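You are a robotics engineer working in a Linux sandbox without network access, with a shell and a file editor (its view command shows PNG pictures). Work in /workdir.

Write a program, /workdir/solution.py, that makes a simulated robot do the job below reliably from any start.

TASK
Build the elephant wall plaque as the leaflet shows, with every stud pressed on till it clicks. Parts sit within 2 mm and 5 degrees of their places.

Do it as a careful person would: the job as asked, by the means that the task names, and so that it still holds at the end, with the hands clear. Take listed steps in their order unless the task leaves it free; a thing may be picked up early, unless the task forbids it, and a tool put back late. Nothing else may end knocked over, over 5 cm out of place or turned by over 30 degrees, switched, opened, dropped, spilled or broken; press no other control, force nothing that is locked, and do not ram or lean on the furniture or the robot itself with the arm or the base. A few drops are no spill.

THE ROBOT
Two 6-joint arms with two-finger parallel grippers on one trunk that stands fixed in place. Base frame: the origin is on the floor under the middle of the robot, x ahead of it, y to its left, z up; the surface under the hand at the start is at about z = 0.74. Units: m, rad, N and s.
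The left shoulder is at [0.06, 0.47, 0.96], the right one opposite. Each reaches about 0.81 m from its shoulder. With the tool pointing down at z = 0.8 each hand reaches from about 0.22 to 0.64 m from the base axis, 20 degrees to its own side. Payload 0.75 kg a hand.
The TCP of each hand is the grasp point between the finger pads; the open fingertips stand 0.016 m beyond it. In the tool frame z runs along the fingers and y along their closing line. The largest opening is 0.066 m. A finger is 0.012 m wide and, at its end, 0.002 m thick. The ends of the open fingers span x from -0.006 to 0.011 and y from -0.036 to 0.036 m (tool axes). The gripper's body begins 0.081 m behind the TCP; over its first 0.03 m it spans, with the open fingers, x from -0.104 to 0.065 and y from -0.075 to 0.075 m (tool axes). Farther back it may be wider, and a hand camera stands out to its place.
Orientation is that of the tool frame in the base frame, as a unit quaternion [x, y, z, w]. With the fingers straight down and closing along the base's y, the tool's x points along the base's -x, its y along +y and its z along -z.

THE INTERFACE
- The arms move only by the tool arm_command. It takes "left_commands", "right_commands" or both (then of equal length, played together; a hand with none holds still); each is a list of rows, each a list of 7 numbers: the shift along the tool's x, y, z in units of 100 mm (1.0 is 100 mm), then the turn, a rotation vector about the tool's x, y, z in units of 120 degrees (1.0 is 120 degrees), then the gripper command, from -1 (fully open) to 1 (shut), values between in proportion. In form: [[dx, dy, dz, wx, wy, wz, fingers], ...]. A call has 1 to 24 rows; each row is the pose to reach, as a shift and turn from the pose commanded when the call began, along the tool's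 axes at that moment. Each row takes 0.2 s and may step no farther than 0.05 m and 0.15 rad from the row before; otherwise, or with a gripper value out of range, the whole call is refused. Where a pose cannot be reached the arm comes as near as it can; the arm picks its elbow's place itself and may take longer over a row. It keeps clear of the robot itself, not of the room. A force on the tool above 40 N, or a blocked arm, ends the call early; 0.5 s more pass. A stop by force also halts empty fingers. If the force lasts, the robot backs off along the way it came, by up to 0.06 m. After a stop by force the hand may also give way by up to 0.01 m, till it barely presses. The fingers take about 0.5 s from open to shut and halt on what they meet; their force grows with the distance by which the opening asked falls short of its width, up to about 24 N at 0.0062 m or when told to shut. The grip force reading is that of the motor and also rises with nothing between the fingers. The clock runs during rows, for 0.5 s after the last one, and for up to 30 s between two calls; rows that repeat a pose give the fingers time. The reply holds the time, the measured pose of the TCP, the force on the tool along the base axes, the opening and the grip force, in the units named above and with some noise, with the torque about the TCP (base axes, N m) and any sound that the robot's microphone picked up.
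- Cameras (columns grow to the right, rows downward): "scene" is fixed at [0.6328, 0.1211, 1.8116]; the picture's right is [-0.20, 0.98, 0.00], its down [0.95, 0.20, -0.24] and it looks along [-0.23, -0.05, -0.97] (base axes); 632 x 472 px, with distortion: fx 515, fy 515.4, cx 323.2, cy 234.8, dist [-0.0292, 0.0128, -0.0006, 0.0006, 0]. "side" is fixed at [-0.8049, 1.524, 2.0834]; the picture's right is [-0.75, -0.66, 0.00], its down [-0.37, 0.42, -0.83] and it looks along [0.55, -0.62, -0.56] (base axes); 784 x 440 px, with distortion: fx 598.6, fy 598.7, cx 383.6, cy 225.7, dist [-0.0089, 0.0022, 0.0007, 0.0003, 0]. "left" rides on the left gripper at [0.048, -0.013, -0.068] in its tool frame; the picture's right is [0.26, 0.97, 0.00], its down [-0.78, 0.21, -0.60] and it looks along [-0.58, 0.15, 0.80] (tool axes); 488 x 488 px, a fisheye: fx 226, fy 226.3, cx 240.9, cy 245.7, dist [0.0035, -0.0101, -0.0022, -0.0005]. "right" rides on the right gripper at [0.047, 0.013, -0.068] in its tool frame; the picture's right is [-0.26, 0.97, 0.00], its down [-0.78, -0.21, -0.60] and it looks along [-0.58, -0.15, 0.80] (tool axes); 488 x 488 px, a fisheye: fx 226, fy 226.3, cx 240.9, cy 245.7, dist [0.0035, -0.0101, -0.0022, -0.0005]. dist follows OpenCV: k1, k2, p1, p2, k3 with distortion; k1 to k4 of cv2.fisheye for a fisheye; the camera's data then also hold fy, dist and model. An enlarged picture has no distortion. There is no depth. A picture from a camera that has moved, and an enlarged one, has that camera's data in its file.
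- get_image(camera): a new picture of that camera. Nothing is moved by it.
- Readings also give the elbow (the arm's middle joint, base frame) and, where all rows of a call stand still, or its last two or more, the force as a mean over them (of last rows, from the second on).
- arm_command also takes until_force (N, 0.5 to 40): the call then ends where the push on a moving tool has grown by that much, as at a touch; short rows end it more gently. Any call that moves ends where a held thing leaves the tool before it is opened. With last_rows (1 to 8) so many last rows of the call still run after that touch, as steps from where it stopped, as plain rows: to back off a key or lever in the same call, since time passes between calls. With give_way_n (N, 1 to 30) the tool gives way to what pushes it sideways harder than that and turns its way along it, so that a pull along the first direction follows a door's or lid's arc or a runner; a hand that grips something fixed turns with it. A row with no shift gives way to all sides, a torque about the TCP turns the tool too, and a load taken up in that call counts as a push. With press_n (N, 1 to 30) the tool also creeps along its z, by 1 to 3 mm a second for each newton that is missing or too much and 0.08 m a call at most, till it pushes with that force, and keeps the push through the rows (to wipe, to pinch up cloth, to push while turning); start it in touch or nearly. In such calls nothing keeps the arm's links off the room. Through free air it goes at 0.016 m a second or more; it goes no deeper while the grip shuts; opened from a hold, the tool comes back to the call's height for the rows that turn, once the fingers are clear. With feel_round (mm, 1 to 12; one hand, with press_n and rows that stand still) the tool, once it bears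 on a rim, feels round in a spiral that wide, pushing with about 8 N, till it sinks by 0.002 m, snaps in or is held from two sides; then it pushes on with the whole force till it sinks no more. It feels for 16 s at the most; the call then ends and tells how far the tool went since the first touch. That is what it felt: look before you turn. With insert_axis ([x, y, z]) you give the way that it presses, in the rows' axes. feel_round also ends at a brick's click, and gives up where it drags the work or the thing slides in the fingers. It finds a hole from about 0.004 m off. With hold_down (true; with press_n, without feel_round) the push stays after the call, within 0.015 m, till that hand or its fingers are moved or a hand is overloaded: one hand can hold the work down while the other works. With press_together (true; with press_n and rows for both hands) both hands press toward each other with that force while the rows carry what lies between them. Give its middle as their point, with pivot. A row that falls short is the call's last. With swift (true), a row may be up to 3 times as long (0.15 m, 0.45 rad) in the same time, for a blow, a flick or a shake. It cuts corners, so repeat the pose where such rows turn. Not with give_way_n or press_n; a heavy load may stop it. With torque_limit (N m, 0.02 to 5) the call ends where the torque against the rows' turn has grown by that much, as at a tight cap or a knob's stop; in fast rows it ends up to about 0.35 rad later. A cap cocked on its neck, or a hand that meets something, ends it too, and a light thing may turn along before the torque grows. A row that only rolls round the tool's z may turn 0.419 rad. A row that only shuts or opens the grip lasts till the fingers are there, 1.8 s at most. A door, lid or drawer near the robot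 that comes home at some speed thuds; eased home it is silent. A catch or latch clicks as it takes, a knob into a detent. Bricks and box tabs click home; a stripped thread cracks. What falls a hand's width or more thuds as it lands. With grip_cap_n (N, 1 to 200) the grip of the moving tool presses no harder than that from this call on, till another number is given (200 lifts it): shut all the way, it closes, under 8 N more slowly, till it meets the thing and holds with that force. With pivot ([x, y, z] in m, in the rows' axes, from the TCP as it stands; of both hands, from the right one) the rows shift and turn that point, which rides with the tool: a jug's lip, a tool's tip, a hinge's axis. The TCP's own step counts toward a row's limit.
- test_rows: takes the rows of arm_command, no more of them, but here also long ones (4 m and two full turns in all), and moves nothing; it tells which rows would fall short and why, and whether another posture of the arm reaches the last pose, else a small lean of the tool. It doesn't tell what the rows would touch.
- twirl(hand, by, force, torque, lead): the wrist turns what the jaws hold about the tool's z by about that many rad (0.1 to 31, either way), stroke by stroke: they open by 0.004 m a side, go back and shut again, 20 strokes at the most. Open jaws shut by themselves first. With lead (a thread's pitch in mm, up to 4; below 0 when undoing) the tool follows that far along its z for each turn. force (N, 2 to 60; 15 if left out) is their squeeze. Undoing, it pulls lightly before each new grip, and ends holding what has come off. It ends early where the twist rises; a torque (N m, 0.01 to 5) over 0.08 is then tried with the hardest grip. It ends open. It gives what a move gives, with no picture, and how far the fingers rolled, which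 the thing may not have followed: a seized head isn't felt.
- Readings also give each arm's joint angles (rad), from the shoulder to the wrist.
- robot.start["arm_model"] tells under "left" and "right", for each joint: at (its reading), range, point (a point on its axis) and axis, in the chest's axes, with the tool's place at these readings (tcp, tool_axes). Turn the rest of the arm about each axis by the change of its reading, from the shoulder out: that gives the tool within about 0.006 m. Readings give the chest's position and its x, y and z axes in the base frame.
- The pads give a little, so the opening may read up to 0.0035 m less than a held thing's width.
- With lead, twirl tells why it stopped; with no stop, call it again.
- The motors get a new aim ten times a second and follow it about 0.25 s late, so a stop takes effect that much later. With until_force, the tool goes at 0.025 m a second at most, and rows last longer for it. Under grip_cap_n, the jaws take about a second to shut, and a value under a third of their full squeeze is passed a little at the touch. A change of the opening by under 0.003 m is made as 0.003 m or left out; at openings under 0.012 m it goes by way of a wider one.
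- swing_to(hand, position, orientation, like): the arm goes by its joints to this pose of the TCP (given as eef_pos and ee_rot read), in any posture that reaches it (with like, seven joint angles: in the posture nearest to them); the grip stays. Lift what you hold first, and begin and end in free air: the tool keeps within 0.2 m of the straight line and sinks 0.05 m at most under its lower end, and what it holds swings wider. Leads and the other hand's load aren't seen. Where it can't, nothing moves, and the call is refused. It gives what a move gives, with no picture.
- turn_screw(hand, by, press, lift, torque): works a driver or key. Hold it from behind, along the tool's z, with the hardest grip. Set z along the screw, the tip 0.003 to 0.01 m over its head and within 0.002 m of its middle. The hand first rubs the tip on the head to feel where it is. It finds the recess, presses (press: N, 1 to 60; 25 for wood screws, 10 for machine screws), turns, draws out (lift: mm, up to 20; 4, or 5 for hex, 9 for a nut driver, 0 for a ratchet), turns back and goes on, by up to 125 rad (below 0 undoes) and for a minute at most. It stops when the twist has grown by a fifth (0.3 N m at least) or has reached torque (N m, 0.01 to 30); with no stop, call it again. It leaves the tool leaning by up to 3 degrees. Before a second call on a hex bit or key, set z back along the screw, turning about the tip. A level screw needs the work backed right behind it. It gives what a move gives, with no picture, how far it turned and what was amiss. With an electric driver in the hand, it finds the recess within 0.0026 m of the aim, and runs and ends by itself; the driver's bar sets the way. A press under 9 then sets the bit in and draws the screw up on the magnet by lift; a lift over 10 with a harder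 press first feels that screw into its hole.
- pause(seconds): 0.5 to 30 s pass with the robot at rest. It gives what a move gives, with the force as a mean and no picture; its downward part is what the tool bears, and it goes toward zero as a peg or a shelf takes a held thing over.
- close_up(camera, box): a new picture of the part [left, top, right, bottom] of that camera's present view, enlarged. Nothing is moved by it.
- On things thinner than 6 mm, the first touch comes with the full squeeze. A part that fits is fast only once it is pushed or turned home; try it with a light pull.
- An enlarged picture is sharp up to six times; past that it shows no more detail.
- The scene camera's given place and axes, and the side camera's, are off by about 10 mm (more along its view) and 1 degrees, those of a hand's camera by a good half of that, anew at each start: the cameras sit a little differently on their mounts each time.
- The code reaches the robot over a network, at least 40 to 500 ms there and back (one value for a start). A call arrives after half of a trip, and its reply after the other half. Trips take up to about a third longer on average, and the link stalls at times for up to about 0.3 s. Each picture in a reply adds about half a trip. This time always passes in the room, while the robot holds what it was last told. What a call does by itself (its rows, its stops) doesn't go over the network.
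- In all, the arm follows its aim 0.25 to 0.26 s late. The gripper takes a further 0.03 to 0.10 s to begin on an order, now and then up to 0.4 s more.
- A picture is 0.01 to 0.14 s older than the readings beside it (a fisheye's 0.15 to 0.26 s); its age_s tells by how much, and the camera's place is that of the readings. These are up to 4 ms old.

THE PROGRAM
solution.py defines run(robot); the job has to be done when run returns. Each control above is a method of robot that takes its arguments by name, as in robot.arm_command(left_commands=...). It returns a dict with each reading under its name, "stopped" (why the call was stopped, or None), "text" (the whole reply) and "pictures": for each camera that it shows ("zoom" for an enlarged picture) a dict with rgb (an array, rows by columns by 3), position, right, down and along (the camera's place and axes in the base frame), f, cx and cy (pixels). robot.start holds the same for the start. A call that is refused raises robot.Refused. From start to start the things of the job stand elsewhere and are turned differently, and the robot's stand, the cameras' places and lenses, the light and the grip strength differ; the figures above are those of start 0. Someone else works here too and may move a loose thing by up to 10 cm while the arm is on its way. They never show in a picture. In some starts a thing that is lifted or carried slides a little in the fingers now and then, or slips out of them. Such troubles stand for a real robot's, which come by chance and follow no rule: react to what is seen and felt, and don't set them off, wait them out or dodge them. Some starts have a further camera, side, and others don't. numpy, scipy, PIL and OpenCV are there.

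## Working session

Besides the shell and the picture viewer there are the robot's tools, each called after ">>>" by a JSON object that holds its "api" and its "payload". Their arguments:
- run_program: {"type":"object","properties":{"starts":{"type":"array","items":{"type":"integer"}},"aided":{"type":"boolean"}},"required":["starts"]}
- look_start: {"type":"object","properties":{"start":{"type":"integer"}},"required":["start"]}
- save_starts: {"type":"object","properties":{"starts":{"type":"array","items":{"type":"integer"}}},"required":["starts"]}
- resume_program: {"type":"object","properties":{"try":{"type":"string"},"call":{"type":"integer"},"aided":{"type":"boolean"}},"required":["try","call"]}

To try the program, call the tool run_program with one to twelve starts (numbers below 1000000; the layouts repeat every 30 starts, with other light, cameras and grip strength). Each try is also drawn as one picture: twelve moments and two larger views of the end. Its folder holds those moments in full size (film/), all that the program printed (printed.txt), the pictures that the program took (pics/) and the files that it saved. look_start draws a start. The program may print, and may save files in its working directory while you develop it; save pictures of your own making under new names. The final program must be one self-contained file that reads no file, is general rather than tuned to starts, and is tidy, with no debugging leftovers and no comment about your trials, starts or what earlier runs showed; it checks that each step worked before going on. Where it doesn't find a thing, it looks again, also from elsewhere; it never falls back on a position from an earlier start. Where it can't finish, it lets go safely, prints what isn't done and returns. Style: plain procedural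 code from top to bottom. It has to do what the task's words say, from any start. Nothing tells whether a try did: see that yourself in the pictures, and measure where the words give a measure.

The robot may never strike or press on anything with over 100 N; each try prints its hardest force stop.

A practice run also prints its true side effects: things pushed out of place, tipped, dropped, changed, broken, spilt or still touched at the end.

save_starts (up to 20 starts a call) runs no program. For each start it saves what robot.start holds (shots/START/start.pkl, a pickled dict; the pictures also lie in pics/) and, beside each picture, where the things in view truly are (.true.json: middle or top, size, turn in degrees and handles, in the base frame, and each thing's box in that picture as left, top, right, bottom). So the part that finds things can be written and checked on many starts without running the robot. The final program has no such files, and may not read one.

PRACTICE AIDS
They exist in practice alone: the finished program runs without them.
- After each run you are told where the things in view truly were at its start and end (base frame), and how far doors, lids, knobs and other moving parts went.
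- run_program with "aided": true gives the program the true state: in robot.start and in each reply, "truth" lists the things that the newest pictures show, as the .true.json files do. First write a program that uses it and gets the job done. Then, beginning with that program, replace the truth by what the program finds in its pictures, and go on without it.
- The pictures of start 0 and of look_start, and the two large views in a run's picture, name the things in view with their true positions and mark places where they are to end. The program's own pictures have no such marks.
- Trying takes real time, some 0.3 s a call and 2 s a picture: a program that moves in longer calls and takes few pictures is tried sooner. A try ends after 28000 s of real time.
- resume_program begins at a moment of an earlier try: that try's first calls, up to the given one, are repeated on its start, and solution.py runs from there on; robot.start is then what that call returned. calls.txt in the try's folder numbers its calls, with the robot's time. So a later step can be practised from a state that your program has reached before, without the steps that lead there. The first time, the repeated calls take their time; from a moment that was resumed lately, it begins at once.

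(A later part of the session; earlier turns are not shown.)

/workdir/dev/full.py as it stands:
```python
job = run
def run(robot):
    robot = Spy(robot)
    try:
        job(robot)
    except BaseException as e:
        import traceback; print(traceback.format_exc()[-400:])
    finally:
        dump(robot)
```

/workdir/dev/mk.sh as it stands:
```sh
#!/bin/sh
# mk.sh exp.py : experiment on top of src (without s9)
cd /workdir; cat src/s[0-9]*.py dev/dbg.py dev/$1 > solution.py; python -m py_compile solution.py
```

>>> {"api": "run_program", "payload": {"starts": [120,121,122,123,124,125,126,127,128,129,130,131]}}

```text
start 120: the program ran to its end; ended at 1767 s after 1261 calls; force stops 0; side effects: none; picture: runs/045_start120/film.png
truly, at the start (base frame, m): elephant plaque middle [0.438, 0.108, 0.765], turned -89.0 degrees; elephant body middle [0.272, 0.463, 0.75], turned -84.0 degrees; elephant trunk middle [0.366, 0.534, 0.75], turned -84.0 degrees; red howdah middle [0.482, -0.125, 0.75], turned -9.0 degrees; elephant head middle [0.378, 0.411, 0.75], turned -84.0 degrees; saddle cloth middle [0.604, 0.491, 0.745], turned -138.0 degrees; elephant ear middle [0.482, 0.421, 0.75], turned -84.0 degrees; elephant leg middle [0.305, -0.146, 0.75], turned -81.0 degrees; elephant leg middle [0.315, -0.201, 0.75], turned -81.0 degrees; elephant leg middle [0.324, -0.256, 0.75], turned -81.0 degrees; elephant leg middle [0.333, -0.311, 0.75], turned -81.0 degrees; mirror stud middle [0.427, -0.127, 0.75], turned -81.0 degrees; mirror stud middle [0.435, -0.17, 0.75], turned -81.0 degrees; mirror stud middle [0.469, -0.204, 0.75], turned -9.0 degrees; mirror stud middle [0.449, -0.257, 0.75], turned -81.0 degrees; mirror stud middle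 [0.456, -0.298, 0.75], turned -81.0 degrees
truly, at the end (base frame, m): elephant plaque middle [0.436, 0.107, 0.765], turned -90.0 degrees; elephant body middle [0.442, 0.069, 0.758], turned -90.0 degrees; elephant trunk middle [0.462, 0.205, 0.758], turned -90.0 degrees; red howdah middle [0.5, 0.069, 0.758], turned -90.0 degrees; elephant head middle [0.452, 0.162, 0.768], turned -90.0 degrees; saddle cloth middle [0.449, 0.068, 0.768], turned -90.0 degrees; elephant ear middle [0.449, 0.14, 0.778], turned -89.0 degrees; elephant leg middle [0.389, 0.136, 0.758], turned -99.0 degrees; elephant leg middle [0.389, 0.095, 0.758], turned -92.0 degrees; elephant leg middle [0.389, 0.051, 0.758], turned -88.0 degrees; elephant leg middle [0.391, 0.012, 0.758], turned -80.0 degrees; mirror stud middle [0.442, 0.087, 0.779], turned 24.0 degrees; mirror stud middle [0.5, 0.068, 0.769], turned 12.0 degrees; mirror stud middle [0.442, 0.049, 0.779], turned -90.0 degrees; mirror stud middle [0.46, 0.145, 0.789], turned 42.0 degrees; mirror stud middle [0.45, 0.221, 0.769], turned -57.0 degrees
The plaque is built.

start 121: the program ran to its end; ended at 1629 s after 1266 calls; force stops 0; side effects: none; picture: runs/045_start121/film.png
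truly, at the start (base frame, m): elephant plaque middle [0.391, 0.116, 0.765], turned 102.0 degrees; elephant body middle [0.337, 0.442, 0.75], turned -89.0 degrees; elephant trunk middle [0.435, 0.506, 0.75], turned -89.0 degrees; red howdah middle [0.553, -0.132, 0.75], turned -89.0 degrees; elephant head middle [0.438, 0.382, 0.75], turned -89.0 degrees; saddle cloth middle [0.531, 0.482, 0.75], turned -112.0 degrees; elephant ear middle [0.691, 0.377, 0.745], turned -16.0 degrees; elephant leg middle [0.358, -0.119, 0.75], turned -89.0 degrees; elephant leg middle [0.345, -0.166, 0.75], turned -89.0 degrees; elephant leg middle [0.36, -0.231, 0.75], turned -89.0 degrees; elephant leg middle [0.361, -0.287, 0.75], turned -89.0 degrees; mirror stud middle [0.481, -0.118, 0.75], turned -89.0 degrees; mirror stud middle [0.482, -0.162, 0.75], turned -89.0 degrees; mirror stud middle [0.515, -0.209, 0.75], turned -80.0 degrees; mirror stud middle [0.484, -0.25, 0.75], turned -89.0 degrees; mirror stud middle [0.485, -0.292, 0.75], turned -89.0 degrees
truly, at the end (base frame, m): elephant plaque middle [0.391, 0.116, 0.765], turned 102.0 degrees; elephant body middle [0.377, 0.153, 0.758], turned 102.0 degrees; elephant trunk middle [0.385, 0.016, 0.758], turned 102.0 degrees; red howdah middle [0.32, 0.141, 0.758], turned 102.0 degrees; elephant head middle [0.386, 0.06, 0.768], turned 102.0 degrees; saddle cloth middle [0.37, 0.152, 0.768], turned 102.0 degrees; elephant ear middle [0.384, 0.081, 0.778], turned 102.0 degrees; elephant leg middle [0.443, 0.098, 0.758], turned 93.0 degrees; elephant leg middle [0.435, 0.138, 0.758], turned 100.0 degrees; elephant leg middle [0.425, 0.181, 0.758], turned 104.0 degrees; elephant leg middle [0.415, 0.219, 0.758], turned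 112.0 degrees; mirror stud middle [0.381, 0.135, 0.779], turned -33.0 degrees; mirror stud middle [0.375, 0.074, 0.789], turned 17.0 degrees; mirror stud middle [0.373, 0.172, 0.779], turned -134.0 degrees; mirror stud middle [0.32, 0.141, 0.769], turned -90.0 degrees; mirror stud middle [0.401, 0.002, 0.769], turned -71.0 degrees
Trying again: a tray's rim is in the way beside the leg.
The plaque is built.

start 122: the program ran to its end; ended at 1733 s after 1141 calls; force stops 1, the hardest at 40 N; side effects: none; picture: runs/045_start122/film.png
truly, at the start (base frame, m): elephant plaque middle [0.352, 0.057, 0.765], turned -85.0 degrees; elephant body middle [0.27, 0.413, 0.75], turned -89.0 degrees; elephant trunk middle [0.369, 0.477, 0.75], turned -89.0 degrees; red howdah middle [0.492, -0.195, 0.75], turned -88.0 degrees; elephant head middle [0.371, 0.353, 0.75], turned -89.0 degrees; saddle cloth middle [0.471, 0.393, 0.75], turned 40.0 degrees; elephant ear middle [0.607, 0.314, 0.745], turned 94.0 degrees; elephant leg middle [0.296, -0.183, 0.75], turned -88.0 degrees; elephant leg middle [0.298, -0.239, 0.75], turned -88.0 degrees; elephant leg middle [0.3, -0.295, 0.75], turned -88.0 degrees; elephant leg middle [0.301, -0.351, 0.75], turned -88.0 degrees; mirror stud middle [0.374, -0.229, 0.75], turned -21.0 degrees; mirror stud middle [0.418, -0.153, 0.75], turned -169.0 degrees; mirror stud middle [0.422, -0.269, 0.75], turned -88.0 degrees; mirror stud middle [0.424, -0.313, 0.75], turned -88.0 degrees; mirror stud middle [0.425, -0.355, 0.75], turned -88.0 degrees
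truly, at the end (base frame, m): elephant plaque middle [0.382, 0.058, 0.765], turned -83.0 degrees; elephant body middle [0.392, 0.021, 0.758], turned -83.0 degrees; elephant trunk middle [0.396, 0.158, 0.758], turned -82.0 degrees; red howdah middle [0.45, 0.028, 0.758], turned -83.0 degrees; elephant head middle [0.392, 0.114, 0.768], turned -83.0 degrees; saddle cloth middle [0.399, 0.021, 0.768], turned -83.0 degrees; elephant ear middle [0.391, 0.092, 0.778], turned -83.0 degrees; elephant leg middle [0.342, -0.002, 0.758], turned -81.0 degrees; elephant leg middle [0.332, 0.082, 0.758], turned -92.0 degrees; elephant leg middle [0.348, -0.041, 0.758], turned -73.0 degrees; elephant leg middle [0.336, 0.041, 0.758], turned -85.0 degrees; mirror stud middle [0.395, 0.002, 0.779], turned -106.0 degrees; mirror stud middle [0.45, 0.028, 0.769], turned 123.0 degrees; mirror stud middle [0.401, 0.099, 0.789], turned 30.0 degrees; mirror stud middle [0.382, 0.173, 0.769], turned -116.0 degrees; mirror stud middle [0.39, 0.039, 0.779], turned -137.0 degrees
Trying again: a tray's rim is in the way beside the ear.
The plaque is built.

start 123: the program ran to its end; ended at 1746 s after 1288 calls; force stops 0; side effects: none; picture: runs/045_start123/film.png
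truly, at the start (base frame, m): elephant plaque middle [0.397, 0.086, 0.765], turned -95.0 degrees; elephant body middle [0.292, 0.418, 0.75], turned -89.0 degrees; elephant trunk middle [0.391, 0.481, 0.75], turned -89.0 degrees; red howdah middle [0.493, -0.192, 0.75], turned -88.0 degrees; elephant head middle [0.393, 0.357, 0.75], turned -89.0 degrees; saddle cloth middle [0.502, 0.376, 0.75], turned -64.0 degrees; elephant ear middle [0.657, 0.392, 0.745], turned -152.0 degrees; elephant leg middle [0.298, -0.181, 0.75], turned -88.0 degrees; elephant leg middle [0.299, -0.237, 0.75], turned -88.0 degrees; elephant leg middle [0.301, -0.293, 0.75], turned -88.0 degrees; elephant leg middle [0.303, -0.349, 0.75], turned -88.0 degrees; mirror stud middle [0.421, -0.178, 0.75], turned -88.0 degrees; mirror stud middle [0.434, -0.224, 0.75], turned -61.0 degrees; mirror stud middle [0.466, -0.267, 0.75], turned -26.0 degrees; mirror stud middle [0.425, -0.31, 0.75], turned -88.0 degrees; mirror stud middle [0.427, -0.352, 0.75], turned -88.0 degrees
truly, at the end (base frame, m): elephant plaque middle [0.398, 0.085, 0.765], turned -95.0 degrees; elephant body middle [0.4, 0.047, 0.758], turned -95.0 degrees; elephant trunk middle [0.433, 0.18, 0.758], turned -95.0 degrees; red howdah middle [0.458, 0.04, 0.758], turned -97.0 degrees; elephant head middle [0.42, 0.138, 0.768], turned -95.0 degrees; saddle cloth middle [0.407, 0.045, 0.768], turned -95.0 degrees; elephant ear middle [0.415, 0.117, 0.778], turned -96.0 degrees; elephant leg middle [0.354, 0.119, 0.758], turned -104.0 degrees; elephant leg middle [0.344, -0.005, 0.758], turned -85.0 degrees; elephant leg middle [0.349, 0.078, 0.758], turned -97.0 degrees; elephant leg middle [0.345, 0.034, 0.758],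 turned -94.0 degrees; mirror stud middle [0.425, 0.121, 0.789], turned -169.0 degrees; mirror stud middle [0.422, 0.197, 0.769], turned -66.0 degrees; mirror stud middle [0.398, 0.027, 0.779], turned -146.0 degrees; mirror stud middle [0.402, 0.065, 0.779], turned 59.0 degrees; mirror stud middle [0.458, 0.04, 0.769], turned 6.0 degrees
Trying again: a tray's rim is in the way beside the ear.
Trying again: the mirror stud sits too badly in the fingers.
Trying again: the mirror stud sits too badly in the fingers.
The plaque is built.

start 124: the program ran to its end; ended at 1746 s after 1392 calls; force stops 0; side effects: none; picture: runs/045_start124/film.png
truly, at the start (base frame, m): elephant plaque middle [0.473, 0.104, 0.765], turned -85.0 degrees; elephant body middle [0.327, 0.444, 0.75], turned -91.0 degrees; elephant trunk middle [0.429, 0.504, 0.75], turned -91.0 degrees; red howdah middle [0.537, -0.149, 0.75], turned -94.0 degrees; elephant head middle [0.425, 0.38, 0.75], turned -91.0 degrees; saddle cloth middle [0.676, 0.385, 0.745], turned -98.0 degrees; elephant ear middle [0.534, 0.401, 0.75], turned -12.0 degrees; elephant leg middle [0.343, -0.116, 0.75], turned -94.0 degrees; elephant leg middle [0.339, -0.172, 0.75], turned -94.0 degrees; elephant leg middle [0.335, -0.228, 0.75], turned -94.0 degrees; elephant leg middle [0.33, -0.284, 0.75], turned -94.0 degrees; mirror stud middle [0.466, -0.099, 0.75], turned 165.0 degrees; mirror stud middle [0.459, -0.146, 0.75], turned -71.0 degrees; mirror stud middle [0.478, -0.224, 0.75], turned 147.0 degrees; mirror stud middle [0.456, -0.259, 0.75], turned -94.0 degrees; mirror stud middle [0.453, -0.301, 0.75], turned -94.0 degrees
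truly, at the end (base frame, m): elephant plaque middle [0.436, 0.104, 0.765], turned -86.0 degrees; elephant body middle [0.445, 0.066, 0.758], turned -86.0 degrees; elephant trunk middle [0.456, 0.203, 0.758], turned -86.0 degrees; red howdah middle [0.503, 0.069, 0.758], turned -87.0 degrees; elephant head middle [0.45, 0.159, 0.768], turned -86.0 degrees; saddle cloth middle [0.451, 0.065, 0.768], turned -86.0 degrees; elephant ear middle [0.448, 0.137, 0.778], turned -86.0 degrees; elephant leg middle [0.392, 0.045, 0.758], turned -84.0 degrees; elephant leg middle [0.388, 0.13, 0.758], turned -96.0 degrees; elephant leg middle [0.397, 0.006, 0.758], turned -76.0 degrees; elephant leg middle [0.39, 0.089, 0.758], turned -88.0 degrees; mirror stud middle [0.502, 0.069, 0.769], turned -97.0 degrees; mirror stud middle [0.443, 0.218, 0.769], turned -139.0 degrees; mirror stud middle [0.458, 0.143, 0.789], turned -73.0 degrees; mirror stud middle [0.446, 0.046, 0.779], turned 178.0 degrees; mirror stud middle [0.443, 0.084, 0.779], turned 14.0 degrees
Trying again: the mirror stud isn't where it was.
Trying again: a tray's rim is in the way beside the mirror stud.
The plaque is built.

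start 125: the program ran to its end; ended at 2213 s after 1486 calls; force stops 0; side effects: none; picture: runs/045_start125/film.png
truly, at the start (base frame, m): elephant plaque middle [0.47, 0.121, 0.765], turned -73.0 degrees; elephant body middle [0.372, 0.441, 0.75], turned -84.0 degrees; elephant trunk middle [0.465, 0.513, 0.75], turned -84.0 degrees; red howdah middle [0.609, -0.114, 0.75], turned -110.0 degrees; elephant head middle [0.478, 0.39, 0.75], turned -84.0 degrees; saddle cloth middle [0.746, 0.47, 0.745], turned 179.0 degrees; elephant ear middle [0.576, 0.455, 0.75], turned 115.0 degrees; elephant leg middle [0.39, -0.119, 0.75], turned 111.0 degrees; elephant leg middle [0.421, -0.184, 0.75], turned -87.0 degrees; elephant leg middle [0.424, -0.24, 0.75], turned -87.0 degrees; elephant leg middle [0.427, -0.296, 0.75], turned -87.0 degrees; mirror stud middle [0.541, -0.123, 0.75], turned -87.0 degrees; mirror stud middle [0.495, -0.165, 0.75], turned -168.0 degrees; mirror stud middle [0.546, -0.211, 0.75], turned -87.0 degrees; mirror stud middle [0.548, -0.255, 0.75], turned -87.0 degrees; mirror stud middle [0.55, -0.297, 0.75], turned -87.0 degrees
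truly, at the end (base frame, m): elephant plaque middle [0.505, 0.129, 0.765], turned -75.0 degrees; elephant body middle [0.521, 0.094, 0.758], turned -75.0 degrees; elephant trunk middle [0.505, 0.23, 0.758], turned -74.0 degrees; red howdah middle [0.577, 0.109, 0.758], turned -75.0 degrees; elephant head middle [0.507, 0.186, 0.768], turned -74.0 degrees; saddle cloth middle [0.528, 0.095, 0.768], turned -75.0 degrees; elephant ear middle [0.51, 0.164, 0.778], turned -74.0 degrees; elephant leg middle [0.474, 0.063, 0.758], turned -73.0 degrees; elephant leg middle [0.463, 0.105, 0.758], turned -76.0 degrees; elephant leg middle [0.487, 0.026, 0.758], turned -65.0 degrees; elephant leg middle [0.452, 0.145, 0.758], turned -84.0 degrees; mirror stud middle [0.577, 0.109, 0.769], turned -7.0 degrees; mirror stud middle [0.488, 0.243, 0.769], turned -21.0 degrees; mirror stud middle [0.516, 0.112, 0.779], turned -7.0 degrees; mirror stud middle [0.518, 0.172, 0.789], turned 48.0 degrees; mirror stud middle [0.526, 0.075, 0.779], turned 117.0 degrees
Trying again: a tray's rim is in the way beside the howdah.
The plaque is built.

start 126: the program ran to its end; ended at 1534 s after 1178 calls; force stops 0; side effects: none; picture: runs/045_start126/film.png
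truly, at the start (base frame, m): elephant plaque middle [0.371, 0.124, 0.765], turned -105.0 degrees; elephant body middle [0.281, 0.449, 0.75], turned -92.0 degrees; elephant trunk middle [0.384, 0.507, 0.75], turned -92.0 degrees; red howdah middle [0.508, -0.132, 0.75], turned -90.0 degrees; elephant head middle [0.379, 0.383, 0.75], turned -92.0 degrees; saddle cloth middle [0.488, 0.498, 0.75], turned -92.0 degrees; elephant ear middle [0.51, 0.406, 0.75], turned 31.0 degrees; elephant leg middle [0.312, -0.115, 0.75], turned -90.0 degrees; elephant leg middle [0.293, -0.185, 0.75], turned 85.0 degrees; elephant leg middle [0.312, -0.227, 0.75], turned -90.0 degrees; elephant leg middle [0.312, -0.283, 0.75], turned -90.0 degrees; mirror stud middle [0.438, -0.102, 0.75], turned 83.0 degrees; mirror stud middle [0.469, -0.19, 0.75], turned -34.0 degrees; mirror stud middle [0.436, -0.204, 0.75], turned -90.0 degrees; mirror stud middle [0.436, -0.248, 0.75], turned -90.0 degrees; mirror stud middle [0.436, -0.29, 0.75], turned -90.0 degrees
truly, at the end (base frame, m): elephant plaque middle [0.371, 0.123, 0.765], turned -105.0 degrees; elephant body middle [0.367, 0.084, 0.758], turned -105.0 degrees; elephant trunk middle [0.421, 0.21, 0.758], turned -104.0 degrees; red howdah middle [0.423, 0.068, 0.758], turned -105.0 degrees; elephant head middle [0.401, 0.171, 0.768], turned -104.0 degrees; saddle cloth middle [0.373, 0.082, 0.768], turned -104.0 degrees; elephant ear middle [0.392, 0.151, 0.778], turned -105.0 degrees; elephant leg middle [0.311, 0.081, 0.758], turned -103.0 degrees; elephant leg middle [0.333, 0.163, 0.758], turned -113.0 degrees; elephant leg middle [0.302, 0.042, 0.758], turned -95.0 degrees; elephant leg middle [0.322, 0.123, 0.758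], turned -107.0 degrees; mirror stud middle [0.423, 0.068, 0.769], turned 75.0 degrees; mirror stud middle [0.362, 0.065, 0.779], turned -20.0 degrees; mirror stud middle [0.371, 0.102, 0.779], turned -96.0 degrees; mirror stud middle [0.404, 0.153, 0.789], turned 147.0 degrees; mirror stud middle [0.413, 0.229, 0.769], turned 130.0 degrees
Trying again: the left arm didn't get to its goal (stopped in row 5 (left hand): the held thing left the tool; the commanded pose is now the measured one).
Trying again: a tray's rim is in the way beside the ear.
The plaque is built.

start 127: the program ran to its end; ended at 1956 s after 1430 calls; force stops 0; side effects: none; picture: runs/045_start127/film.png
truly, at the start (base frame, m): elephant plaque middle [0.476, 0.11, 0.765], turned 175.0 degrees; elephant body middle [0.393, 0.387, 0.75], turned -90.0 degrees; elephant trunk middle [0.493, 0.449, 0.75], turned -90.0 degrees; red howdah middle [0.591, -0.192, 0.75], turned -84.0 degrees; elephant head middle [0.493, 0.325, 0.75], turned -90.0 degrees; saddle cloth middle [0.709, 0.352, 0.745], turned -96.0 degrees; elephant ear middle [0.611, 0.434, 0.75], turned 130.0 degrees; elephant leg middle [0.395, -0.194, 0.75], turned -84.0 degrees; elephant leg middle [0.401, -0.249, 0.75], turned -84.0 degrees; elephant leg middle [0.406, -0.305, 0.75], turned -84.0 degrees; elephant leg middle [0.412, -0.361, 0.75], turned -84.0 degrees; mirror stud middle [0.505, -0.19, 0.75], turned 23.0 degrees; mirror stud middle [0.523, -0.227, 0.75], turned -84.0 degrees; mirror stud middle [0.527, -0.271, 0.75], turned -84.0 degrees; mirror stud middle [0.531, -0.314, 0.75], turned -84.0 degrees; mirror stud middle [0.535, -0.356, 0.75], turned -84.0 degrees
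truly, at the end (base frame, m): elephant plaque middle [0.439, 0.109, 0.765], turned 176.0 degrees; elephant body middle [0.401, 0.106, 0.758], turned 176.0 degrees; elephant trunk middle [0.534, 0.075, 0.758], turned 176.0 degrees; red howdah middle [0.395, 0.047, 0.758], turned 175.0 degrees; elephant head middle [0.492, 0.088, 0.768], turned 176.0 degrees; saddle cloth middle [0.4, 0.099, 0.768], turned 175.0 degrees; elephant ear middle [0.471, 0.093, 0.778], turned 175.0 degrees; elephant leg middle [0.472, 0.153, 0.758], turned 167.0 degrees; elephant leg middle [0.431, 0.157, 0.758], turned 174.0 degrees; elephant leg middle [0.348, 0.161, 0.758], turned -174.0 degrees; elephant leg middle [0.388, 0.16, 0.758], turned 178.0 degrees; mirror stud middle [0.381, 0.107, 0.779], turned -143.0 degrees; mirror stud middle [0.396, 0.048, 0.769], turned 25.0 degrees; mirror stud middle [0.552, 0.086, 0.769], turned 135.0 degrees; mirror stud middle [0.419, 0.104, 0.779], turned 179.0 degrees; mirror stud middle [0.475, 0.082, 0.789], turned 127.0 degrees
Trying again: the body isn't where it was.
The plaque is built.

start 128: the program ran to its end; ended at 2022 s after 1217 calls; force stops 0; side effects: none; picture: runs/045_start128/film.png
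truly, at the start (base frame, m): elephant plaque middle [0.426, 0.101, 0.765], turned -86.0 degrees; elephant body middle [0.277, 0.416, 0.75], turned -81.0 degrees; elephant trunk middle [0.366, 0.493, 0.75], turned -81.0 degrees; red howdah middle [0.476, -0.135, 0.75], turned -83.0 degrees; elephant head middle [0.386, 0.371, 0.75], turned -81.0 degrees; saddle cloth middle [0.648, 0.425, 0.745], turned 41.0 degrees; elephant ear middle [0.501, 0.352, 0.75], turned 113.0 degrees; elephant leg middle [0.28, -0.139, 0.75], turned -83.0 degrees; elephant leg middle [0.287, -0.195, 0.75], turned -83.0 degrees; elephant leg middle [0.293, -0.251, 0.75], turned -83.0 degrees; elephant leg middle [0.299, -0.306, 0.75], turned -83.0 degrees; mirror stud middle [0.403, -0.127, 0.75], turned -83.0 degrees; mirror stud middle [0.404, -0.202, 0.75], turned -108.0 degrees; mirror stud middle [0.476, -0.194, 0.75], turned -20.0 degrees; mirror stud middle [0.418, -0.258, 0.75], turned -83.0 degrees; mirror stud middle [0.423, -0.3, 0.75], turned -83.0 degrees
truly, at the end (base frame, m): elephant plaque middle [0.424, 0.101, 0.765], turned -86.0 degrees; elephant body middle [0.433, 0.063, 0.758], turned -85.0 degrees; elephant trunk middle [0.443, 0.2, 0.758], turned -85.0 degrees; red howdah middle [0.491, 0.067, 0.758], turned -86.0 degrees; elephant head middle [0.436, 0.156, 0.768], turned -85.0 degrees; saddle cloth middle [0.44, 0.063, 0.768], turned -86.0 degrees; elephant ear middle [0.435, 0.134, 0.778], turned -85.0 degrees; elephant leg middle [0.381, 0.042, 0.758], turned -83.0 degrees; elephant leg middle [0.375, 0.126, 0.758], turned -94.0 degrees; elephant leg middle [0.386, 0.002, 0.758], turned -75.0 degrees; elephant leg middle [0.377, 0.085, 0.758], turned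 -88.0 degrees; mirror stud middle [0.434, 0.043, 0.779], turned -166.0 degrees; mirror stud middle [0.491, 0.067, 0.769], turned -58.0 degrees; mirror stud middle [0.445, 0.14, 0.789], turned 117.0 degrees; mirror stud middle [0.431, 0.081, 0.779], turned -180.0 degrees; mirror stud middle [0.429, 0.215, 0.769], turned 100.0 degrees
Trying again: a tray's rim is in the way beside the ear.
The plaque is built.

start 129: the program ran to its end; ended at 1391 s after 823 calls; force stops 0; side effects: none; picture: runs/045_start129/film.png
truly, at the start (base frame, m): elephant plaque middle [0.36, 0.166, 0.765], turned -177.0 degrees; elephant body middle [0.222, 0.518, 0.75], turned -95.0 degrees; elephant trunk middle [0.327, 0.57, 0.75], turned -95.0 degrees; red howdah middle [0.425, -0.08, 0.75], turned -84.0 degrees; elephant head middle [0.315, 0.447, 0.75], turned -95.0 degrees; saddle cloth middle [0.585, 0.493, 0.745], turned -34.0 degrees; elephant ear middle [0.45, 0.338, 0.745], turned -99.0 degrees; elephant leg middle [0.229, -0.084, 0.75], turned -84.0 degrees; elephant leg middle [0.235, -0.14, 0.75], turned -84.0 degrees; elephant leg middle [0.242, -0.195, 0.75], turned -84.0 degrees; elephant leg middle [0.248, -0.251, 0.75], turned -84.0 degrees; mirror stud middle [0.328, -0.14, 0.75], turned -160.0 degrees; mirror stud middle [0.357, -0.116, 0.75], turned -84.0 degrees; mirror stud middle [0.362, -0.159, 0.75], turned -84.0 degrees; mirror stud middle [0.367, -0.203, 0.75], turned -84.0 degrees; mirror stud middle [0.371, -0.245, 0.75], turned -84.0 degrees
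truly, at the end (base frame, m): elephant plaque middle [0.361, 0.165, 0.765], turned -177.0 degrees; elephant body middle [0.324, 0.157, 0.758], turned -177.0 degrees; elephant trunk middle [0.388, 0.565, 0.75], turned -80.0 degrees; red howdah middle [0.425, -0.08, 0.75], turned -84.0 degrees; elephant head middle [0.332, 0.438, 0.75], turned -101.0 degrees; saddle cloth middle [0.585, 0.493, 0.745], turned -34.0 degrees; elephant ear middle [0.45, 0.338, 0.745], turned -99.0 degrees; elephant leg middle [0.263, 0.101, 0.758], turned -116.0 degrees; elephant leg middle [0.419, 0.207, 0.766], turned -144.0 degrees; elephant leg middle [0.242, -0.195, 0.75], turned -84.0 degrees; elephant leg middle [0.248, -0.251, 0.75], turned -84.0 degrees; mirror stud middle [0.328, -0.14, 0.75], turned -160.0 degrees; mirror stud middle [0.357, -0.116, 0.75], turned -84.0 degrees; mirror stud middle [0.362, -0.159, 0.75], turned -84.0 degrees; mirror stud middle [0.367, -0.203, 0.75], turned -84.0 degrees; mirror stud middle [0.371, -0.245, 0.75], turned -84.0 degrees
Trying again: the body isn't where it was.
Trying again: the left arm didn't get to its goal (stopped in row 5 (left hand): the held thing left the tool; the commanded pose is now the measured one).
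Trying again: the left arm didn't get to its goal (it is out of reach).
Trying again: the left arm didn't get to its goal (it is out of reach).
Trying again: the left arm didn't get to its goal (it is out of reach).
Trying again: the left arm didn't get to its goal (it is out of reach).
Trying again: the left arm didn't get to its goal (it is out of reach).
Trying again: the left arm didn't get to its goal (it is out of reach).
Trying again: the left arm didn't get to its goal (stopped in row 5 (left hand): the held thing left the tool; the commanded pose is now the measured one).
Trying again: the left arm didn't get to its goal (stopped in row 6 (left hand): the held thing left the tool; the commanded pose is now the measured one).
Trying again: the leg doesn't go on its pins.
Trying again: the leg doesn't go on its pins.
Trying again: the leg doesn't go on its pins.
The hands aren't drawn back yet: the leg can't be laid down there.
Not fitted: leg, leg, leg, leg, howdah, trunk, cloth, head, ear, yellow stud, yellow stud, yellow stud, yellow stud, mirror stud, mirror stud, mirror stud, mirror stud, mirror stud, black stud.

start 130: the program ran to its end; ended at 1382 s after 1102 calls; force stops 0; side effects: none; picture: runs/045_start130/film.png
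truly, at the start (base frame, m): elephant plaque middle [0.442, 0.006, 0.765], turned -98.0 degrees; elephant body middle [0.329, 0.339, 0.75], turned -91.0 degrees; elephant trunk middle [0.43, 0.399, 0.75], turned -91.0 degrees; red howdah middle [0.535, -0.243, 0.75], turned -86.0 degrees; elephant head middle [0.427, 0.275, 0.75], turned -91.0 degrees; saddle cloth middle [0.514, 0.29, 0.75], turned 90.0 degrees; elephant ear middle [0.659, 0.349, 0.745], turned -111.0 degrees; elephant leg middle [0.339, -0.239, 0.75], turned -86.0 degrees; elephant leg middle [0.343, -0.295, 0.75], turned -86.0 degrees; elephant leg middle [0.347, -0.351, 0.75], turned -86.0 degrees; elephant leg middle [0.351, -0.407, 0.75], turned -86.0 degrees; mirror stud middle [0.532, -0.302, 0.75], turned 29.0 degrees; mirror stud middle [0.465, -0.276, 0.75], turned -86.0 degrees; mirror stud middle [0.405, -0.261, 0.75], turned -166.0 degrees; mirror stud middle [0.472, -0.364, 0.75], turned -86.0 degrees; mirror stud middle [0.475, -0.405, 0.75], turned -86.0 degrees
truly, at the end (base frame, m): elephant plaque middle [0.44, 0.006, 0.765], turned -98.0 degrees; elephant body middle [0.44, -0.033, 0.758], turned -98.0 degrees; elephant trunk middle [0.48, 0.099, 0.758], turned -98.0 degrees; red howdah middle [0.498, -0.042, 0.758], turned -99.0 degrees; elephant head middle [0.465, 0.057, 0.768], turned -98.0 degrees; saddle cloth middle [0.447, -0.034, 0.768], turned -98.0 degrees; elephant ear middle [0.458, 0.037, 0.778], turned -99.0 degrees; elephant leg middle [0.385, -0.042, 0.758], turned -96.0 degrees; elephant leg middle [0.398, 0.042, 0.758], turned -107.0 degrees; elephant leg middle [0.381, -0.081, 0.758], turned -88.0 degrees; elephant leg middle [0.391, 0.002, 0.758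], turned -100.0 degrees; mirror stud middle [0.497, -0.042, 0.769], turned 92.0 degrees; mirror stud middle [0.443, -0.015, 0.779], turned -80.0 degrees; mirror stud middle [0.437, -0.052, 0.779], turned -152.0 degrees; mirror stud middle [0.47, 0.117, 0.769], turned -170.0 degrees; mirror stud middle [0.469, 0.04, 0.789], turned -147.0 degrees
Trying again: a tray's rim is in the way beside the ear.
The plaque is built.

start 131: the program ran to its end; ended at 2371 s after 1613 calls; force stops 0; side effects: none; picture: runs/045_start131/film.png
truly, at the start (base frame, m): elephant plaque middle [0.352, 0.055, 0.765], turned -81.0 degrees; elephant body middle [0.27, 0.403, 0.75], turned -88.0 degrees; elephant trunk middle [0.369, 0.468, 0.75], turned -88.0 degrees; red howdah middle [0.501, -0.224, 0.75], turned -44.0 degrees; elephant head middle [0.372, 0.344, 0.75], turned -88.0 degrees; saddle cloth middle [0.474, 0.431, 0.75], turned -178.0 degrees; elephant ear middle [0.626, 0.41, 0.745], turned 131.0 degrees; elephant leg middle [0.282, -0.21, 0.75], turned 98.0 degrees; elephant leg middle [0.31, -0.263, 0.75], turned 107.0 degrees; elephant leg middle [0.319, -0.312, 0.75], turned -82.0 degrees; elephant leg middle [0.327, -0.367, 0.75], turned -82.0 degrees; mirror stud middle [0.43, -0.154, 0.75], turned 71.0 degrees; mirror stud middle [0.414, -0.211, 0.75], turned -170.0 degrees; mirror stud middle [0.438, -0.271, 0.75], turned -82.0 degrees; mirror stud middle [0.444, -0.315, 0.75], turned -82.0 degrees; mirror stud middle [0.45, -0.357, 0.75], turned -82.0 degrees
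truly, at the end (base frame, m): elephant plaque middle [0.44, 0.167, 0.765], turned -92.0 degrees; elephant body middle [0.444, 0.129, 0.758], turned -92.0 degrees; elephant trunk middle [0.469, 0.264, 0.758], turned -92.0 degrees; red howdah middle [0.502, 0.126, 0.758], turned -92.0 degrees; elephant head middle [0.459, 0.221, 0.768], turned -92.0 degrees; saddle cloth middle [0.452, 0.128, 0.768], turned -92.0 degrees; elephant ear middle [0.455, 0.199, 0.778], turned -91.0 degrees; elephant leg middle [0.394, 0.198, 0.758], turned -101.0 degrees; elephant leg middle [0.392, 0.157, 0.758], turned -94.0 degrees; elephant leg middle [0.391, 0.074, 0.758], turned -82.0 degrees; elephant leg middle [0.391, 0.113, 0.758], turned -89.0 degrees; mirror stud middle [0.444, 0.109, 0.779], turned -10.0 degrees; mirror stud middle [0.503, 0.126, 0.769], turned -133.0 degrees; mirror stud middle [0.445, 0.147, 0.779], turned 45.0 degrees; mirror stud middle [0.458, 0.281, 0.769], turned 47.0 degrees; mirror stud middle [0.465, 0.204, 0.789], turned 77.0 degrees
Trying again: the body has slipped.
Trying again: the body can't be laid down there.
Trying again: the body isn't where it was.
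Trying again: the trunk isn't where it was.
Trying again: the fingers don't get down beside the trunk.
Trying again: the cloth isn't where it was.
Trying again: the head isn't where it was.
Trying again: a tray's rim is in the way beside the mirror stud.
The plaque is built.
```

View /workdir/runs/045_start129/film.png

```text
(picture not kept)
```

```bash
cd /workdir; grep -n -i "stopped\|reach\|heard" runs/045_start129/calls.txt | cut -c1-170 | head -30; head -3 runs/045_start129/calls.txt | cut -c1-200
```

```text
1 4.3 s arm_command
2 7.6 s arm_command
3 11.9 s arm_command
```

```bash
cd /workdir; sh dev/mk.sh full.py; ls runs/045_start129/pics | wc -l; rm -rf runs/042_*
```

```text
594
```

>>> {"api": "run_program", "payload": {"starts": [129,131]}}

```text
start 129: the program ran to its end; ended at 3262 s after 1408 calls; force stops 0; side effects: none; picture: runs/046_start129/film.png
truly, at the start (base frame, m): elephant plaque middle [0.36, 0.166, 0.765], turned -177.0 degrees; elephant body middle [0.222, 0.518, 0.75], turned -95.0 degrees; elephant trunk middle [0.327, 0.57, 0.75], turned -95.0 degrees; red howdah middle [0.425, -0.08, 0.75], turned -84.0 degrees; elephant head middle [0.315, 0.447, 0.75], turned -95.0 degrees; saddle cloth middle [0.585, 0.493, 0.745], turned -34.0 degrees; elephant ear middle [0.45, 0.338, 0.745], turned -99.0 degrees; elephant leg middle [0.229, -0.084, 0.75], turned -84.0 degrees; elephant leg middle [0.235, -0.14, 0.75], turned -84.0 degrees; elephant leg middle [0.242, -0.195, 0.75], turned -84.0 degrees; elephant leg middle [0.248, -0.251, 0.75], turned -84.0 degrees; mirror stud middle [0.328, -0.14, 0.75], turned -160.0 degrees; mirror stud middle [0.357, -0.116, 0.75], turned -84.0 degrees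; mirror stud middle [0.362, -0.159, 0.75], turned -84.0 degrees; mirror stud middle [0.367, -0.203, 0.75], turned -84.0 degrees; mirror stud middle [0.371, -0.245, 0.75], turned -84.0 degrees
truly, at the end (base frame, m): elephant plaque middle [0.33, 0.189, 0.765], turned -175.0 degrees; elephant body middle [0.293, 0.18, 0.758], turned -175.0 degrees; elephant trunk middle [0.385, 0.565, 0.75], turned -83.0 degrees; red howdah middle [0.426, -0.08, 0.75], turned -84.0 degrees; elephant head middle [0.326, 0.44, 0.75], turned -95.0 degrees; saddle cloth middle [0.585, 0.493, 0.745], turned -34.0 degrees; elephant ear middle [0.45, 0.338, 0.745], turned -99.0 degrees; elephant leg middle [0.356, 0.238, 0.758], turned 176.0 degrees; elephant leg middle [0.271, 0.232, 0.758], turned -173.0 degrees; elephant leg middle [0.315, 0.235, 0.758], turned -177.0 degrees; elephant leg middle [0.265, -0.251, 0.75], turned -85.0 degrees; mirror stud middle [0.328, -0.14, 0.75], turned -160.0 degrees; mirror stud middle [0.357, -0.115, 0.75], turned -84.0 degrees; mirror stud middle [0.362, -0.159, 0.75], turned -84.0 degrees; mirror stud middle [0.367, -0.203, 0.75], turned -84.0 degrees; mirror stud middle [0.371, -0.245, 0.75], turned -84.0 degrees
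Trying again: no hand can bring the leg to its place.
Trying again: no hand can bring the leg to its place.
Trying again: no hand can bring the leg to its place.
Trying again: no hand can bring the leg to its place.
Trying again: no hand can bring the leg to its place.
Trying again: no hand can bring the leg to its place.
Trying again: no hand can bring the leg to its place.
Trying again: no hand can bring the leg to its place.
Trying again: no hand can bring the leg to its place.
Trying again: no hand can bring the leg to its place.
Trying again: no hand can bring the leg to its place.
Trying again: no hand can bring the leg to its place.
Trying again: no hand can bring the leg to its place.
Not fitted: leg, howdah, trunk, cloth, head, ear, yellow stud, yellow stud, yellow stud, yellow stud, mirror stud, mirror stud, mirror stud, mirror stud, mirror stud, black stud.

start 131: the program ran to its end; ended at 1647 s after 1150 calls; force stops 0; side effects: none; picture: runs/046_start131/film.png
truly, at the start (base frame, m): elephant plaque middle [0.352, 0.055, 0.765], turned -81.0 degrees; elephant body middle [0.27, 0.403, 0.75], turned -88.0 degrees; elephant trunk middle [0.369, 0.468, 0.75], turned -88.0 degrees; red howdah middle [0.501, -0.224, 0.75], turned -44.0 degrees; elephant head middle [0.372, 0.344, 0.75], turned -88.0 degrees; saddle cloth middle [0.474, 0.431, 0.75], turned -178.0 degrees; elephant ear middle [0.626, 0.41, 0.745], turned 131.0 degrees; elephant leg middle [0.282, -0.21, 0.75], turned 98.0 degrees; elephant leg middle [0.31, -0.263, 0.75], turned 107.0 degrees; elephant leg middle [0.319, -0.312, 0.75], turned -82.0 degrees; elephant leg middle [0.327, -0.367, 0.75], turned -82.0 degrees; mirror stud middle [0.43,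 -0.154, 0.75], turned 71.0 degrees; mirror stud middle [0.414, -0.211, 0.75], turned -170.0 degrees; mirror stud middle [0.438, -0.271, 0.75], turned -82.0 degrees; mirror stud middle [0.444, -0.315, 0.75], turned -82.0 degrees; mirror stud middle [0.45, -0.357, 0.75], turned -82.0 degrees
truly, at the end (base frame, m): elephant plaque middle [0.353, 0.059, 0.765], turned -81.0 degrees; elephant body middle [0.364, 0.022, 0.758], turned -81.0 degrees; elephant trunk middle [0.363, 0.159, 0.758], turned -80.0 degrees; red howdah middle [0.422, 0.03, 0.758], turned -81.0 degrees; elephant head middle [0.361, 0.115, 0.768], turned -81.0 degrees; saddle cloth middle [0.372, 0.022, 0.768], turned -81.0 degrees; elephant ear middle [0.361, 0.093, 0.778], turned -80.0 degrees; elephant leg middle [0.302, 0.08, 0.758], turned -89.0 degrees; elephant leg middle [0.308, 0.039, 0.758], turned -82.0 degrees; elephant leg middle [0.323, -0.043, 0.758], turned -71.0 degrees; elephant leg middle [0.315, -0.004, 0.758], turned -79.0 degrees; mirror stud middle [0.368, 0.002, 0.779], turned 82.0 degrees; mirror stud middle [0.422, 0.031, 0.769], turned 124.0 degrees; mirror stud middle [0.362, 0.04, 0.779], turned -1.0 degrees; mirror stud middle [0.348, 0.174, 0.769], turned -165.0 degrees; mirror stud middle [0.37, 0.1, 0.789], turned 12.0 degrees
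Trying again: a tray's rim is in the way beside the mirror stud.
The plaque is built.
```

```bash
cd /workdir; grep -E "PLAN|TROUBLE|CHECK|agree|calibrate|shifted|seek pl|drag|STOP" runs/046_start129/dbg.txt | cut -c1-150 | head -50; sed -n '1,57p;92,102p;126,200p' src/s6_plan.py
```

```text
[4] seek plaque [902, 765, 765, 138, 123, 103]
[25] seek plaque [717, 605, 149, 110, 108, 84]
[43] calibrate left 5 [ 1.5  0.2 -0.5 -3.  -0.6 -0.2] [ 2.9 -0.6 -8.6] [14.9 13.  -3.7]
[87] calibrate right 6 [ 0.6  0.1 -0.5  0.7  0.2  1. ] [ 7.6 -0.8 -6.4] [ 6.2 16.4 -1.4]
[91] seek plaque [657, 543, 171, 135, 131, 84]
[91] agree [-0.1  -0.1  -0.03]
[125] drag [34.  0. -0.]5 [34. -0. -0.]7 [34.  0. -0.]10 [33.  0.  1.]13 [33.  0.  1.]12 [33.  1.  1.]12 [22. -2.  1.]6 [22. -2.  1.]7 [14. -2.  1.]5 
[131] seek plaque [853, 728, 728, 115, 98, 95]
[131] PLAN body left inf -25.0 final at [-64.   2.] 178
[156] drag [60.  0. -0.]5 [60. -0. -0.]8 [58. -0.  1.]8 [55. -0.  1.]4 [52. -1.  1.]4 [47. -1. -0.]3 [44. -0.  0.]3 [40. -0.  0.]3 [36. -0.  0.]4 [32.
[166] drag [-12.   0.  -0.]3 [-13.   0.  -0.]2 [-12.   0.  -0.]3 [-11.   0.  -0.]1 [-8.  1. -1.]2 [-6.  1. -1.]4 [-3.  2. -1.]5 [-3.  2. -1.]10 [-3.  
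[171] PLAN body left 8.1 0.0 final at [-41.   1.] 4
[189] drag [35.  0. -0.]11 [32. -0.  1.]10 [31. -0.  1.]7 [31. -0.  1.]8 [24. -1.  1.]4 [20. -1. -0.]3 [15. -1. -0.]3 [11.  0.  0.]3 [ 7. -0.  1.]3 [ 
[194] drag [-12.   0.  -0.]4 [-13.  -0.   0.]1 [-12.   0.   1.]1 [-9.  1.  0.]0 [-4.  1. -0.]-1 [-2.  2. -1.]0
[200] PLAN body left 0.5 0.0 final at [-38.   1.] -176
[219] shifted 460 0.64 [ 0.1  0.4  0.  -0.1 -0.  -0.1]
[247] CHECK body [0.37 0.34 0.41 0.46] [0.36 0.4  0.25 0.25]
[247] PLAN leg right 5.3 -25.0 [-58.7  88.   10.    0.    0.  -60. ] at [ 0. 10.] -89
[265] shifted 508 0.51 [-3.7  3.2 -3.2 -3.7 -1.6  1.9]
[273] PLAN leg left 0.1 0.0 final at [0. 5.] -89
[309] CHECK leg [ 0.14 -0.11] [0.44 0.36]
[309] PLAN leg right 5.0 -25.0 [-44.  88.  10.   0.   0. -60.] at [ 0. 10.] -89
[339] PLAN leg left 0.1 0.0 final at [0. 2.] 91
[369] CHECK leg [0.01 0.17] [0.15 0.21]
[369] PLAN leg right 8.1 -25.0 [-29.3  88.   10.    0.    0.  -60. ] at [ 0. 10.] -89
[395] drag [47.  0. -0.]8 [46.  0.  0.]9 [45.  0. -0.]10 [45.  0.  0.]10 [45.  0.  0.]11 [44. -0.  0.]13 [37. -1.  0.]10 [34. -1. -0.]10 [31. -0.  0.]
[407] drag [-12.   0.  -0.]8 [-12.  -0.  -0.]8 [-12.   0.  -0.]9 [-12.   0.  -0.]9 [-12.   0.  -0.]7 [-12.   1.  -0.]6 [-12.   1.  -0.]7 [-11.   1.  -
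[420] PLAN leg right 8.1 -25.0 [-29.3  88.   10.    0.    0.  -60. ] at [ 0. 10.] -89
[436] shifted 609 0.63 [ 0.4 -0.3  0.3 -0.1 -0.1 -0. ]
[445] PLAN leg left 3.6 0.0 final at [ 0. 13.] -89
[482] CHECK leg [ 0.05 -0.39] [0.38 0.15]
[482] PLAN leg left inf -25.0 final at [ 0. 18.] 91
[499] drag [30.  0. -0.]10 [29.  0.  0.]10 [27.  0.  1.]9 [27.  0.  1.]8 [25.  1.  1.]8 [19.  1.  1.]6 [14.  1.  1.]6 [7. 0. 1.]3 [ 4. -0.  0.]3 [ 1. 
[506] drag [-12.   0.  -0.]3 [-12.   0.  -0.]3 [-12.   0.  -0.]3 [-12.   0.  -0.]2 [-9.  0. -1.]3 [-7. -0. -1.]4 [-3. -0. -1.]5 [-2.  0. -1.]4
[522] PLAN leg left inf -25.0 final at [ 0. 18.] 91
[522] TROUBLE no hand can bring the leg to its place
[529] PLAN leg left inf -25.0 final at [ 0. 18.] 91
[529] TROUBLE no hand can bring the leg to its place
[612] PLAN leg left inf -25.0 final at [ 0. 18.] 91
[612] TROUBLE no hand can bring the leg to its place
[655] PLAN leg left inf -25.0 final at [ 0. 18.] 91
[655] TROUBLE no hand can bring the leg to its place
[738] PLAN leg left inf -25.0 final at [ 0. 18.] 91
[738] TROUBLE no hand can bring the leg to its place
[820] PLAN leg left inf -25.0 final at [ 0. 18.] 91
[820] TROUBLE no hand can bring the leg to its place
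[901] PLAN leg left inf -25.0 final at [ 0. 18.] 91
[901] TROUBLE no hand can bring the leg to its place
[983] PLAN leg left inf -25.0 final at [ 0. 18.] 91
[983] TROUBLE no hand can bring the leg to its place


# ---------------------------------------------------------------- choosing a hand and a grip

LEANS = np.radians([-25, -17, -9, 0, 9, 17, 24, 30])
BULK = lifted(box(-104, -45, 65, 45), -81)      # the corners of the gripper's body, in the tool frame
HULL = np.array([(x, side * y, z) for x, y, z in ((-3, 42, 8), (-90, 8, -113), (28, 28, -91)) for side in (1, -1)])
STAND = np.array([200, 880])                    # the robot keeps the hull ahead of this x or above this z


def pinches(model):
    """Pairs of opposite sides to close on: the middle, the closing line's angle, the width and a cost if unsure."""
    if "radius" in model:
        return [(np.zeros(2), angle, 2 * model["radius"], 0) for angle in np.radians(np.arange(0, 360, 15))]
    (edge, outward), found = walk(model["edge"], 1.0), {}
    outward = np.roll(outward, 1, 0) + outward + np.roll(outward, -1, 0)
    outward /= norm(outward, axis=1)[:, None]
    spans = edge[None] - edge[:, None]
    widths = norm(spans, axis=-1) + 1e-9
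    square = np.minimum((spans * outward[None]).sum(-1), -(spans * outward[:, None]).sum(-1)) / widths
    for i, j in np.argwhere((square > 0.975) & (widths > 12) & (widths < 60)):
        middle, angle, half = (edge[i] + edge[j]) / 2, np.arctan2(*spans[i, j][::-1]), widths[i, j] / 2
        along, across = carry(inv(flat(*middle, 0, angle)), lifted(edge))[:, :2].T
        if np.abs(along[(np.abs(across) < 8) & (np.abs(along) < half + 10)]).max() < half + 1:
            touching = [((np.abs(along - side) < 0.7) & (np.abs(across) < 5)).sum() for side in (half, -half)]
            unsure = sum(3 / min(count, 8) for count in touching) - 0.75 + 60 * (1 - square[i, j])
            key = (round(angle / 0.3), *np.round(middle / 8))
            if key not in found or unsure < found[key][3]:
                found[key] = (middle, angle, 2 * half, unsure)
    return list(found.values())


def grasps(kind):
    """The tool's poses in a thing's frame, with their widths and costs.

    The fingertips stay above its foot, and near its holes, where a rubbing pin can't tip it."""
    model = KIT[kind]
    if "grasps" not in model:
        found = []
        for middle, angle, width, unsure in pinches(model):
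            lever = (middle - model["holes"].mean(0)) @ [np.sin(angle), -np.cos(angle)]
            for lean in model.get("leans", LEANS):
                T = leaning((0, 0, 0), angle - np.pi / 2, lean)
                tip = np.r_[middle + 2.5 * T[:2, 2], 2.3 + 6.5 * abs(np.sin(lean)) - model["thick"]]
                cost = (lean / (0.27 if lean > 0 else 0.5)) ** 2 + (lever / 14) ** 2 + unsure + max(0, width - 54) / 4
                found.append((pose(T[:3, :3], tip - T[:3, :3] @ TIP), width, cost))
        model["grasps"] = [np.array(column) for column in zip(*found)]
    return model["grasps"]


def obstacles(but):
    """Points on the upper edges of all that stands on the table, except one thing."""
    pins = [lifted(circle((x, y), 3, 6), z) for x, y, height in PINS.values() for z in np.arange(height, 0, -7)]
    plaque = carry(WORK["plaque"], np.vstack(pins + [lifted(walk(KIT["plaque"]["line"], 5)[0])]))
    return np.vstack([plaque] + [outline_of(thing)[::2] for thing in WORK["loose"] + fitted() if thing is not but])


def grasp_costs(arm, kind, T, points, weight):
    """The cost of each grasp of a thing that lies at T."""
    poses, widths, _ = grasps(kind)
    costs = reach_costs(arm, T @ poses, weight)
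    near = np.isfinite(costs)
    if near.any():
        room = elbow_room(T @ poses[near], widths[near], points)
        costs[near] += np.where(room > 2.5, (np.maximum(10 - room, 0) / 3) ** 2, np.inf)
    return costs


    return places


def turns_of(kind, place):
    """The poses that are as good as this one: a stud may be turned any way."""
    return [place @ flat(yaw=yaw) for yaw in np.radians([0] if "marks" in KIT[kind] else np.arange(0, 360, 15))]


def cheapest_end(arm, kind, place, points, weight):
    """For each grasp, the least cost of holding a thing at a place on the plaque."""
    costs = grasp_costs(arm, kind, WORK["plaque"] @ place, points, weight)
    if "radius" in KIT[kind]:
        costs = np.tile(costs.reshape(-1, len(LEANS)).min(0), len(costs) // len(LEANS))
    return costs


def taking_costs(arm, thing, points):
    """The cost of each way to pick up a loose thing."""
    kind = thing["kind"]
    return (grasps(kind)[2] + grasp_costs(arm, kind, thing["T"], points, 0.3) + thing.get("rim", 0)
            + SHUNNED.get((kind, arm["hand"]), 0))


def plan(thing, place):
    """The best first leg of a thing's way: cost, arm, grasp, and the place on the plaque where that leg ends."""
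    kind, points = thing["kind"], obstacles(thing)
    own = grasps(kind)[2]
    take = {hand: taking_costs(arm, thing, points) for hand, arm in ARMS.items()}
    give = {hand: cheapest_end(arm, kind, place, points, 1) for hand, arm in ARMS.items()}
    options = [(take[hand] + give[hand], hand, place) for hand in ARMS]
    if min(costs.min() for costs, _, _ in options) > 5:
        rests = resting_places(kind, points)
        shoulders = [arm["true"]["points"][1] for arm in ARMS.values()]
        rests.sort(key=lambda rest: norm((WORK["plaque"] @ rest)[:3, 3] - shoulders, axis=1).max())
        for rest in rests[:60] + rests[60::len(rests) // 40 + 1]:
            there = {hand: cheapest_end(arm, kind, rest, points, 0.3) for hand, arm in ARMS.items()}
            second = min((own + there[hand] + give[hand]).min() for hand in ARMS)
            options += [(take[hand] + there[hand] + second + 3, hand, rest) for hand in ARMS]
    costs, hand, end = min(options, key=lambda option: option[0].min())
    return costs.min(), ARMS[hand], costs.argmin(), end
```

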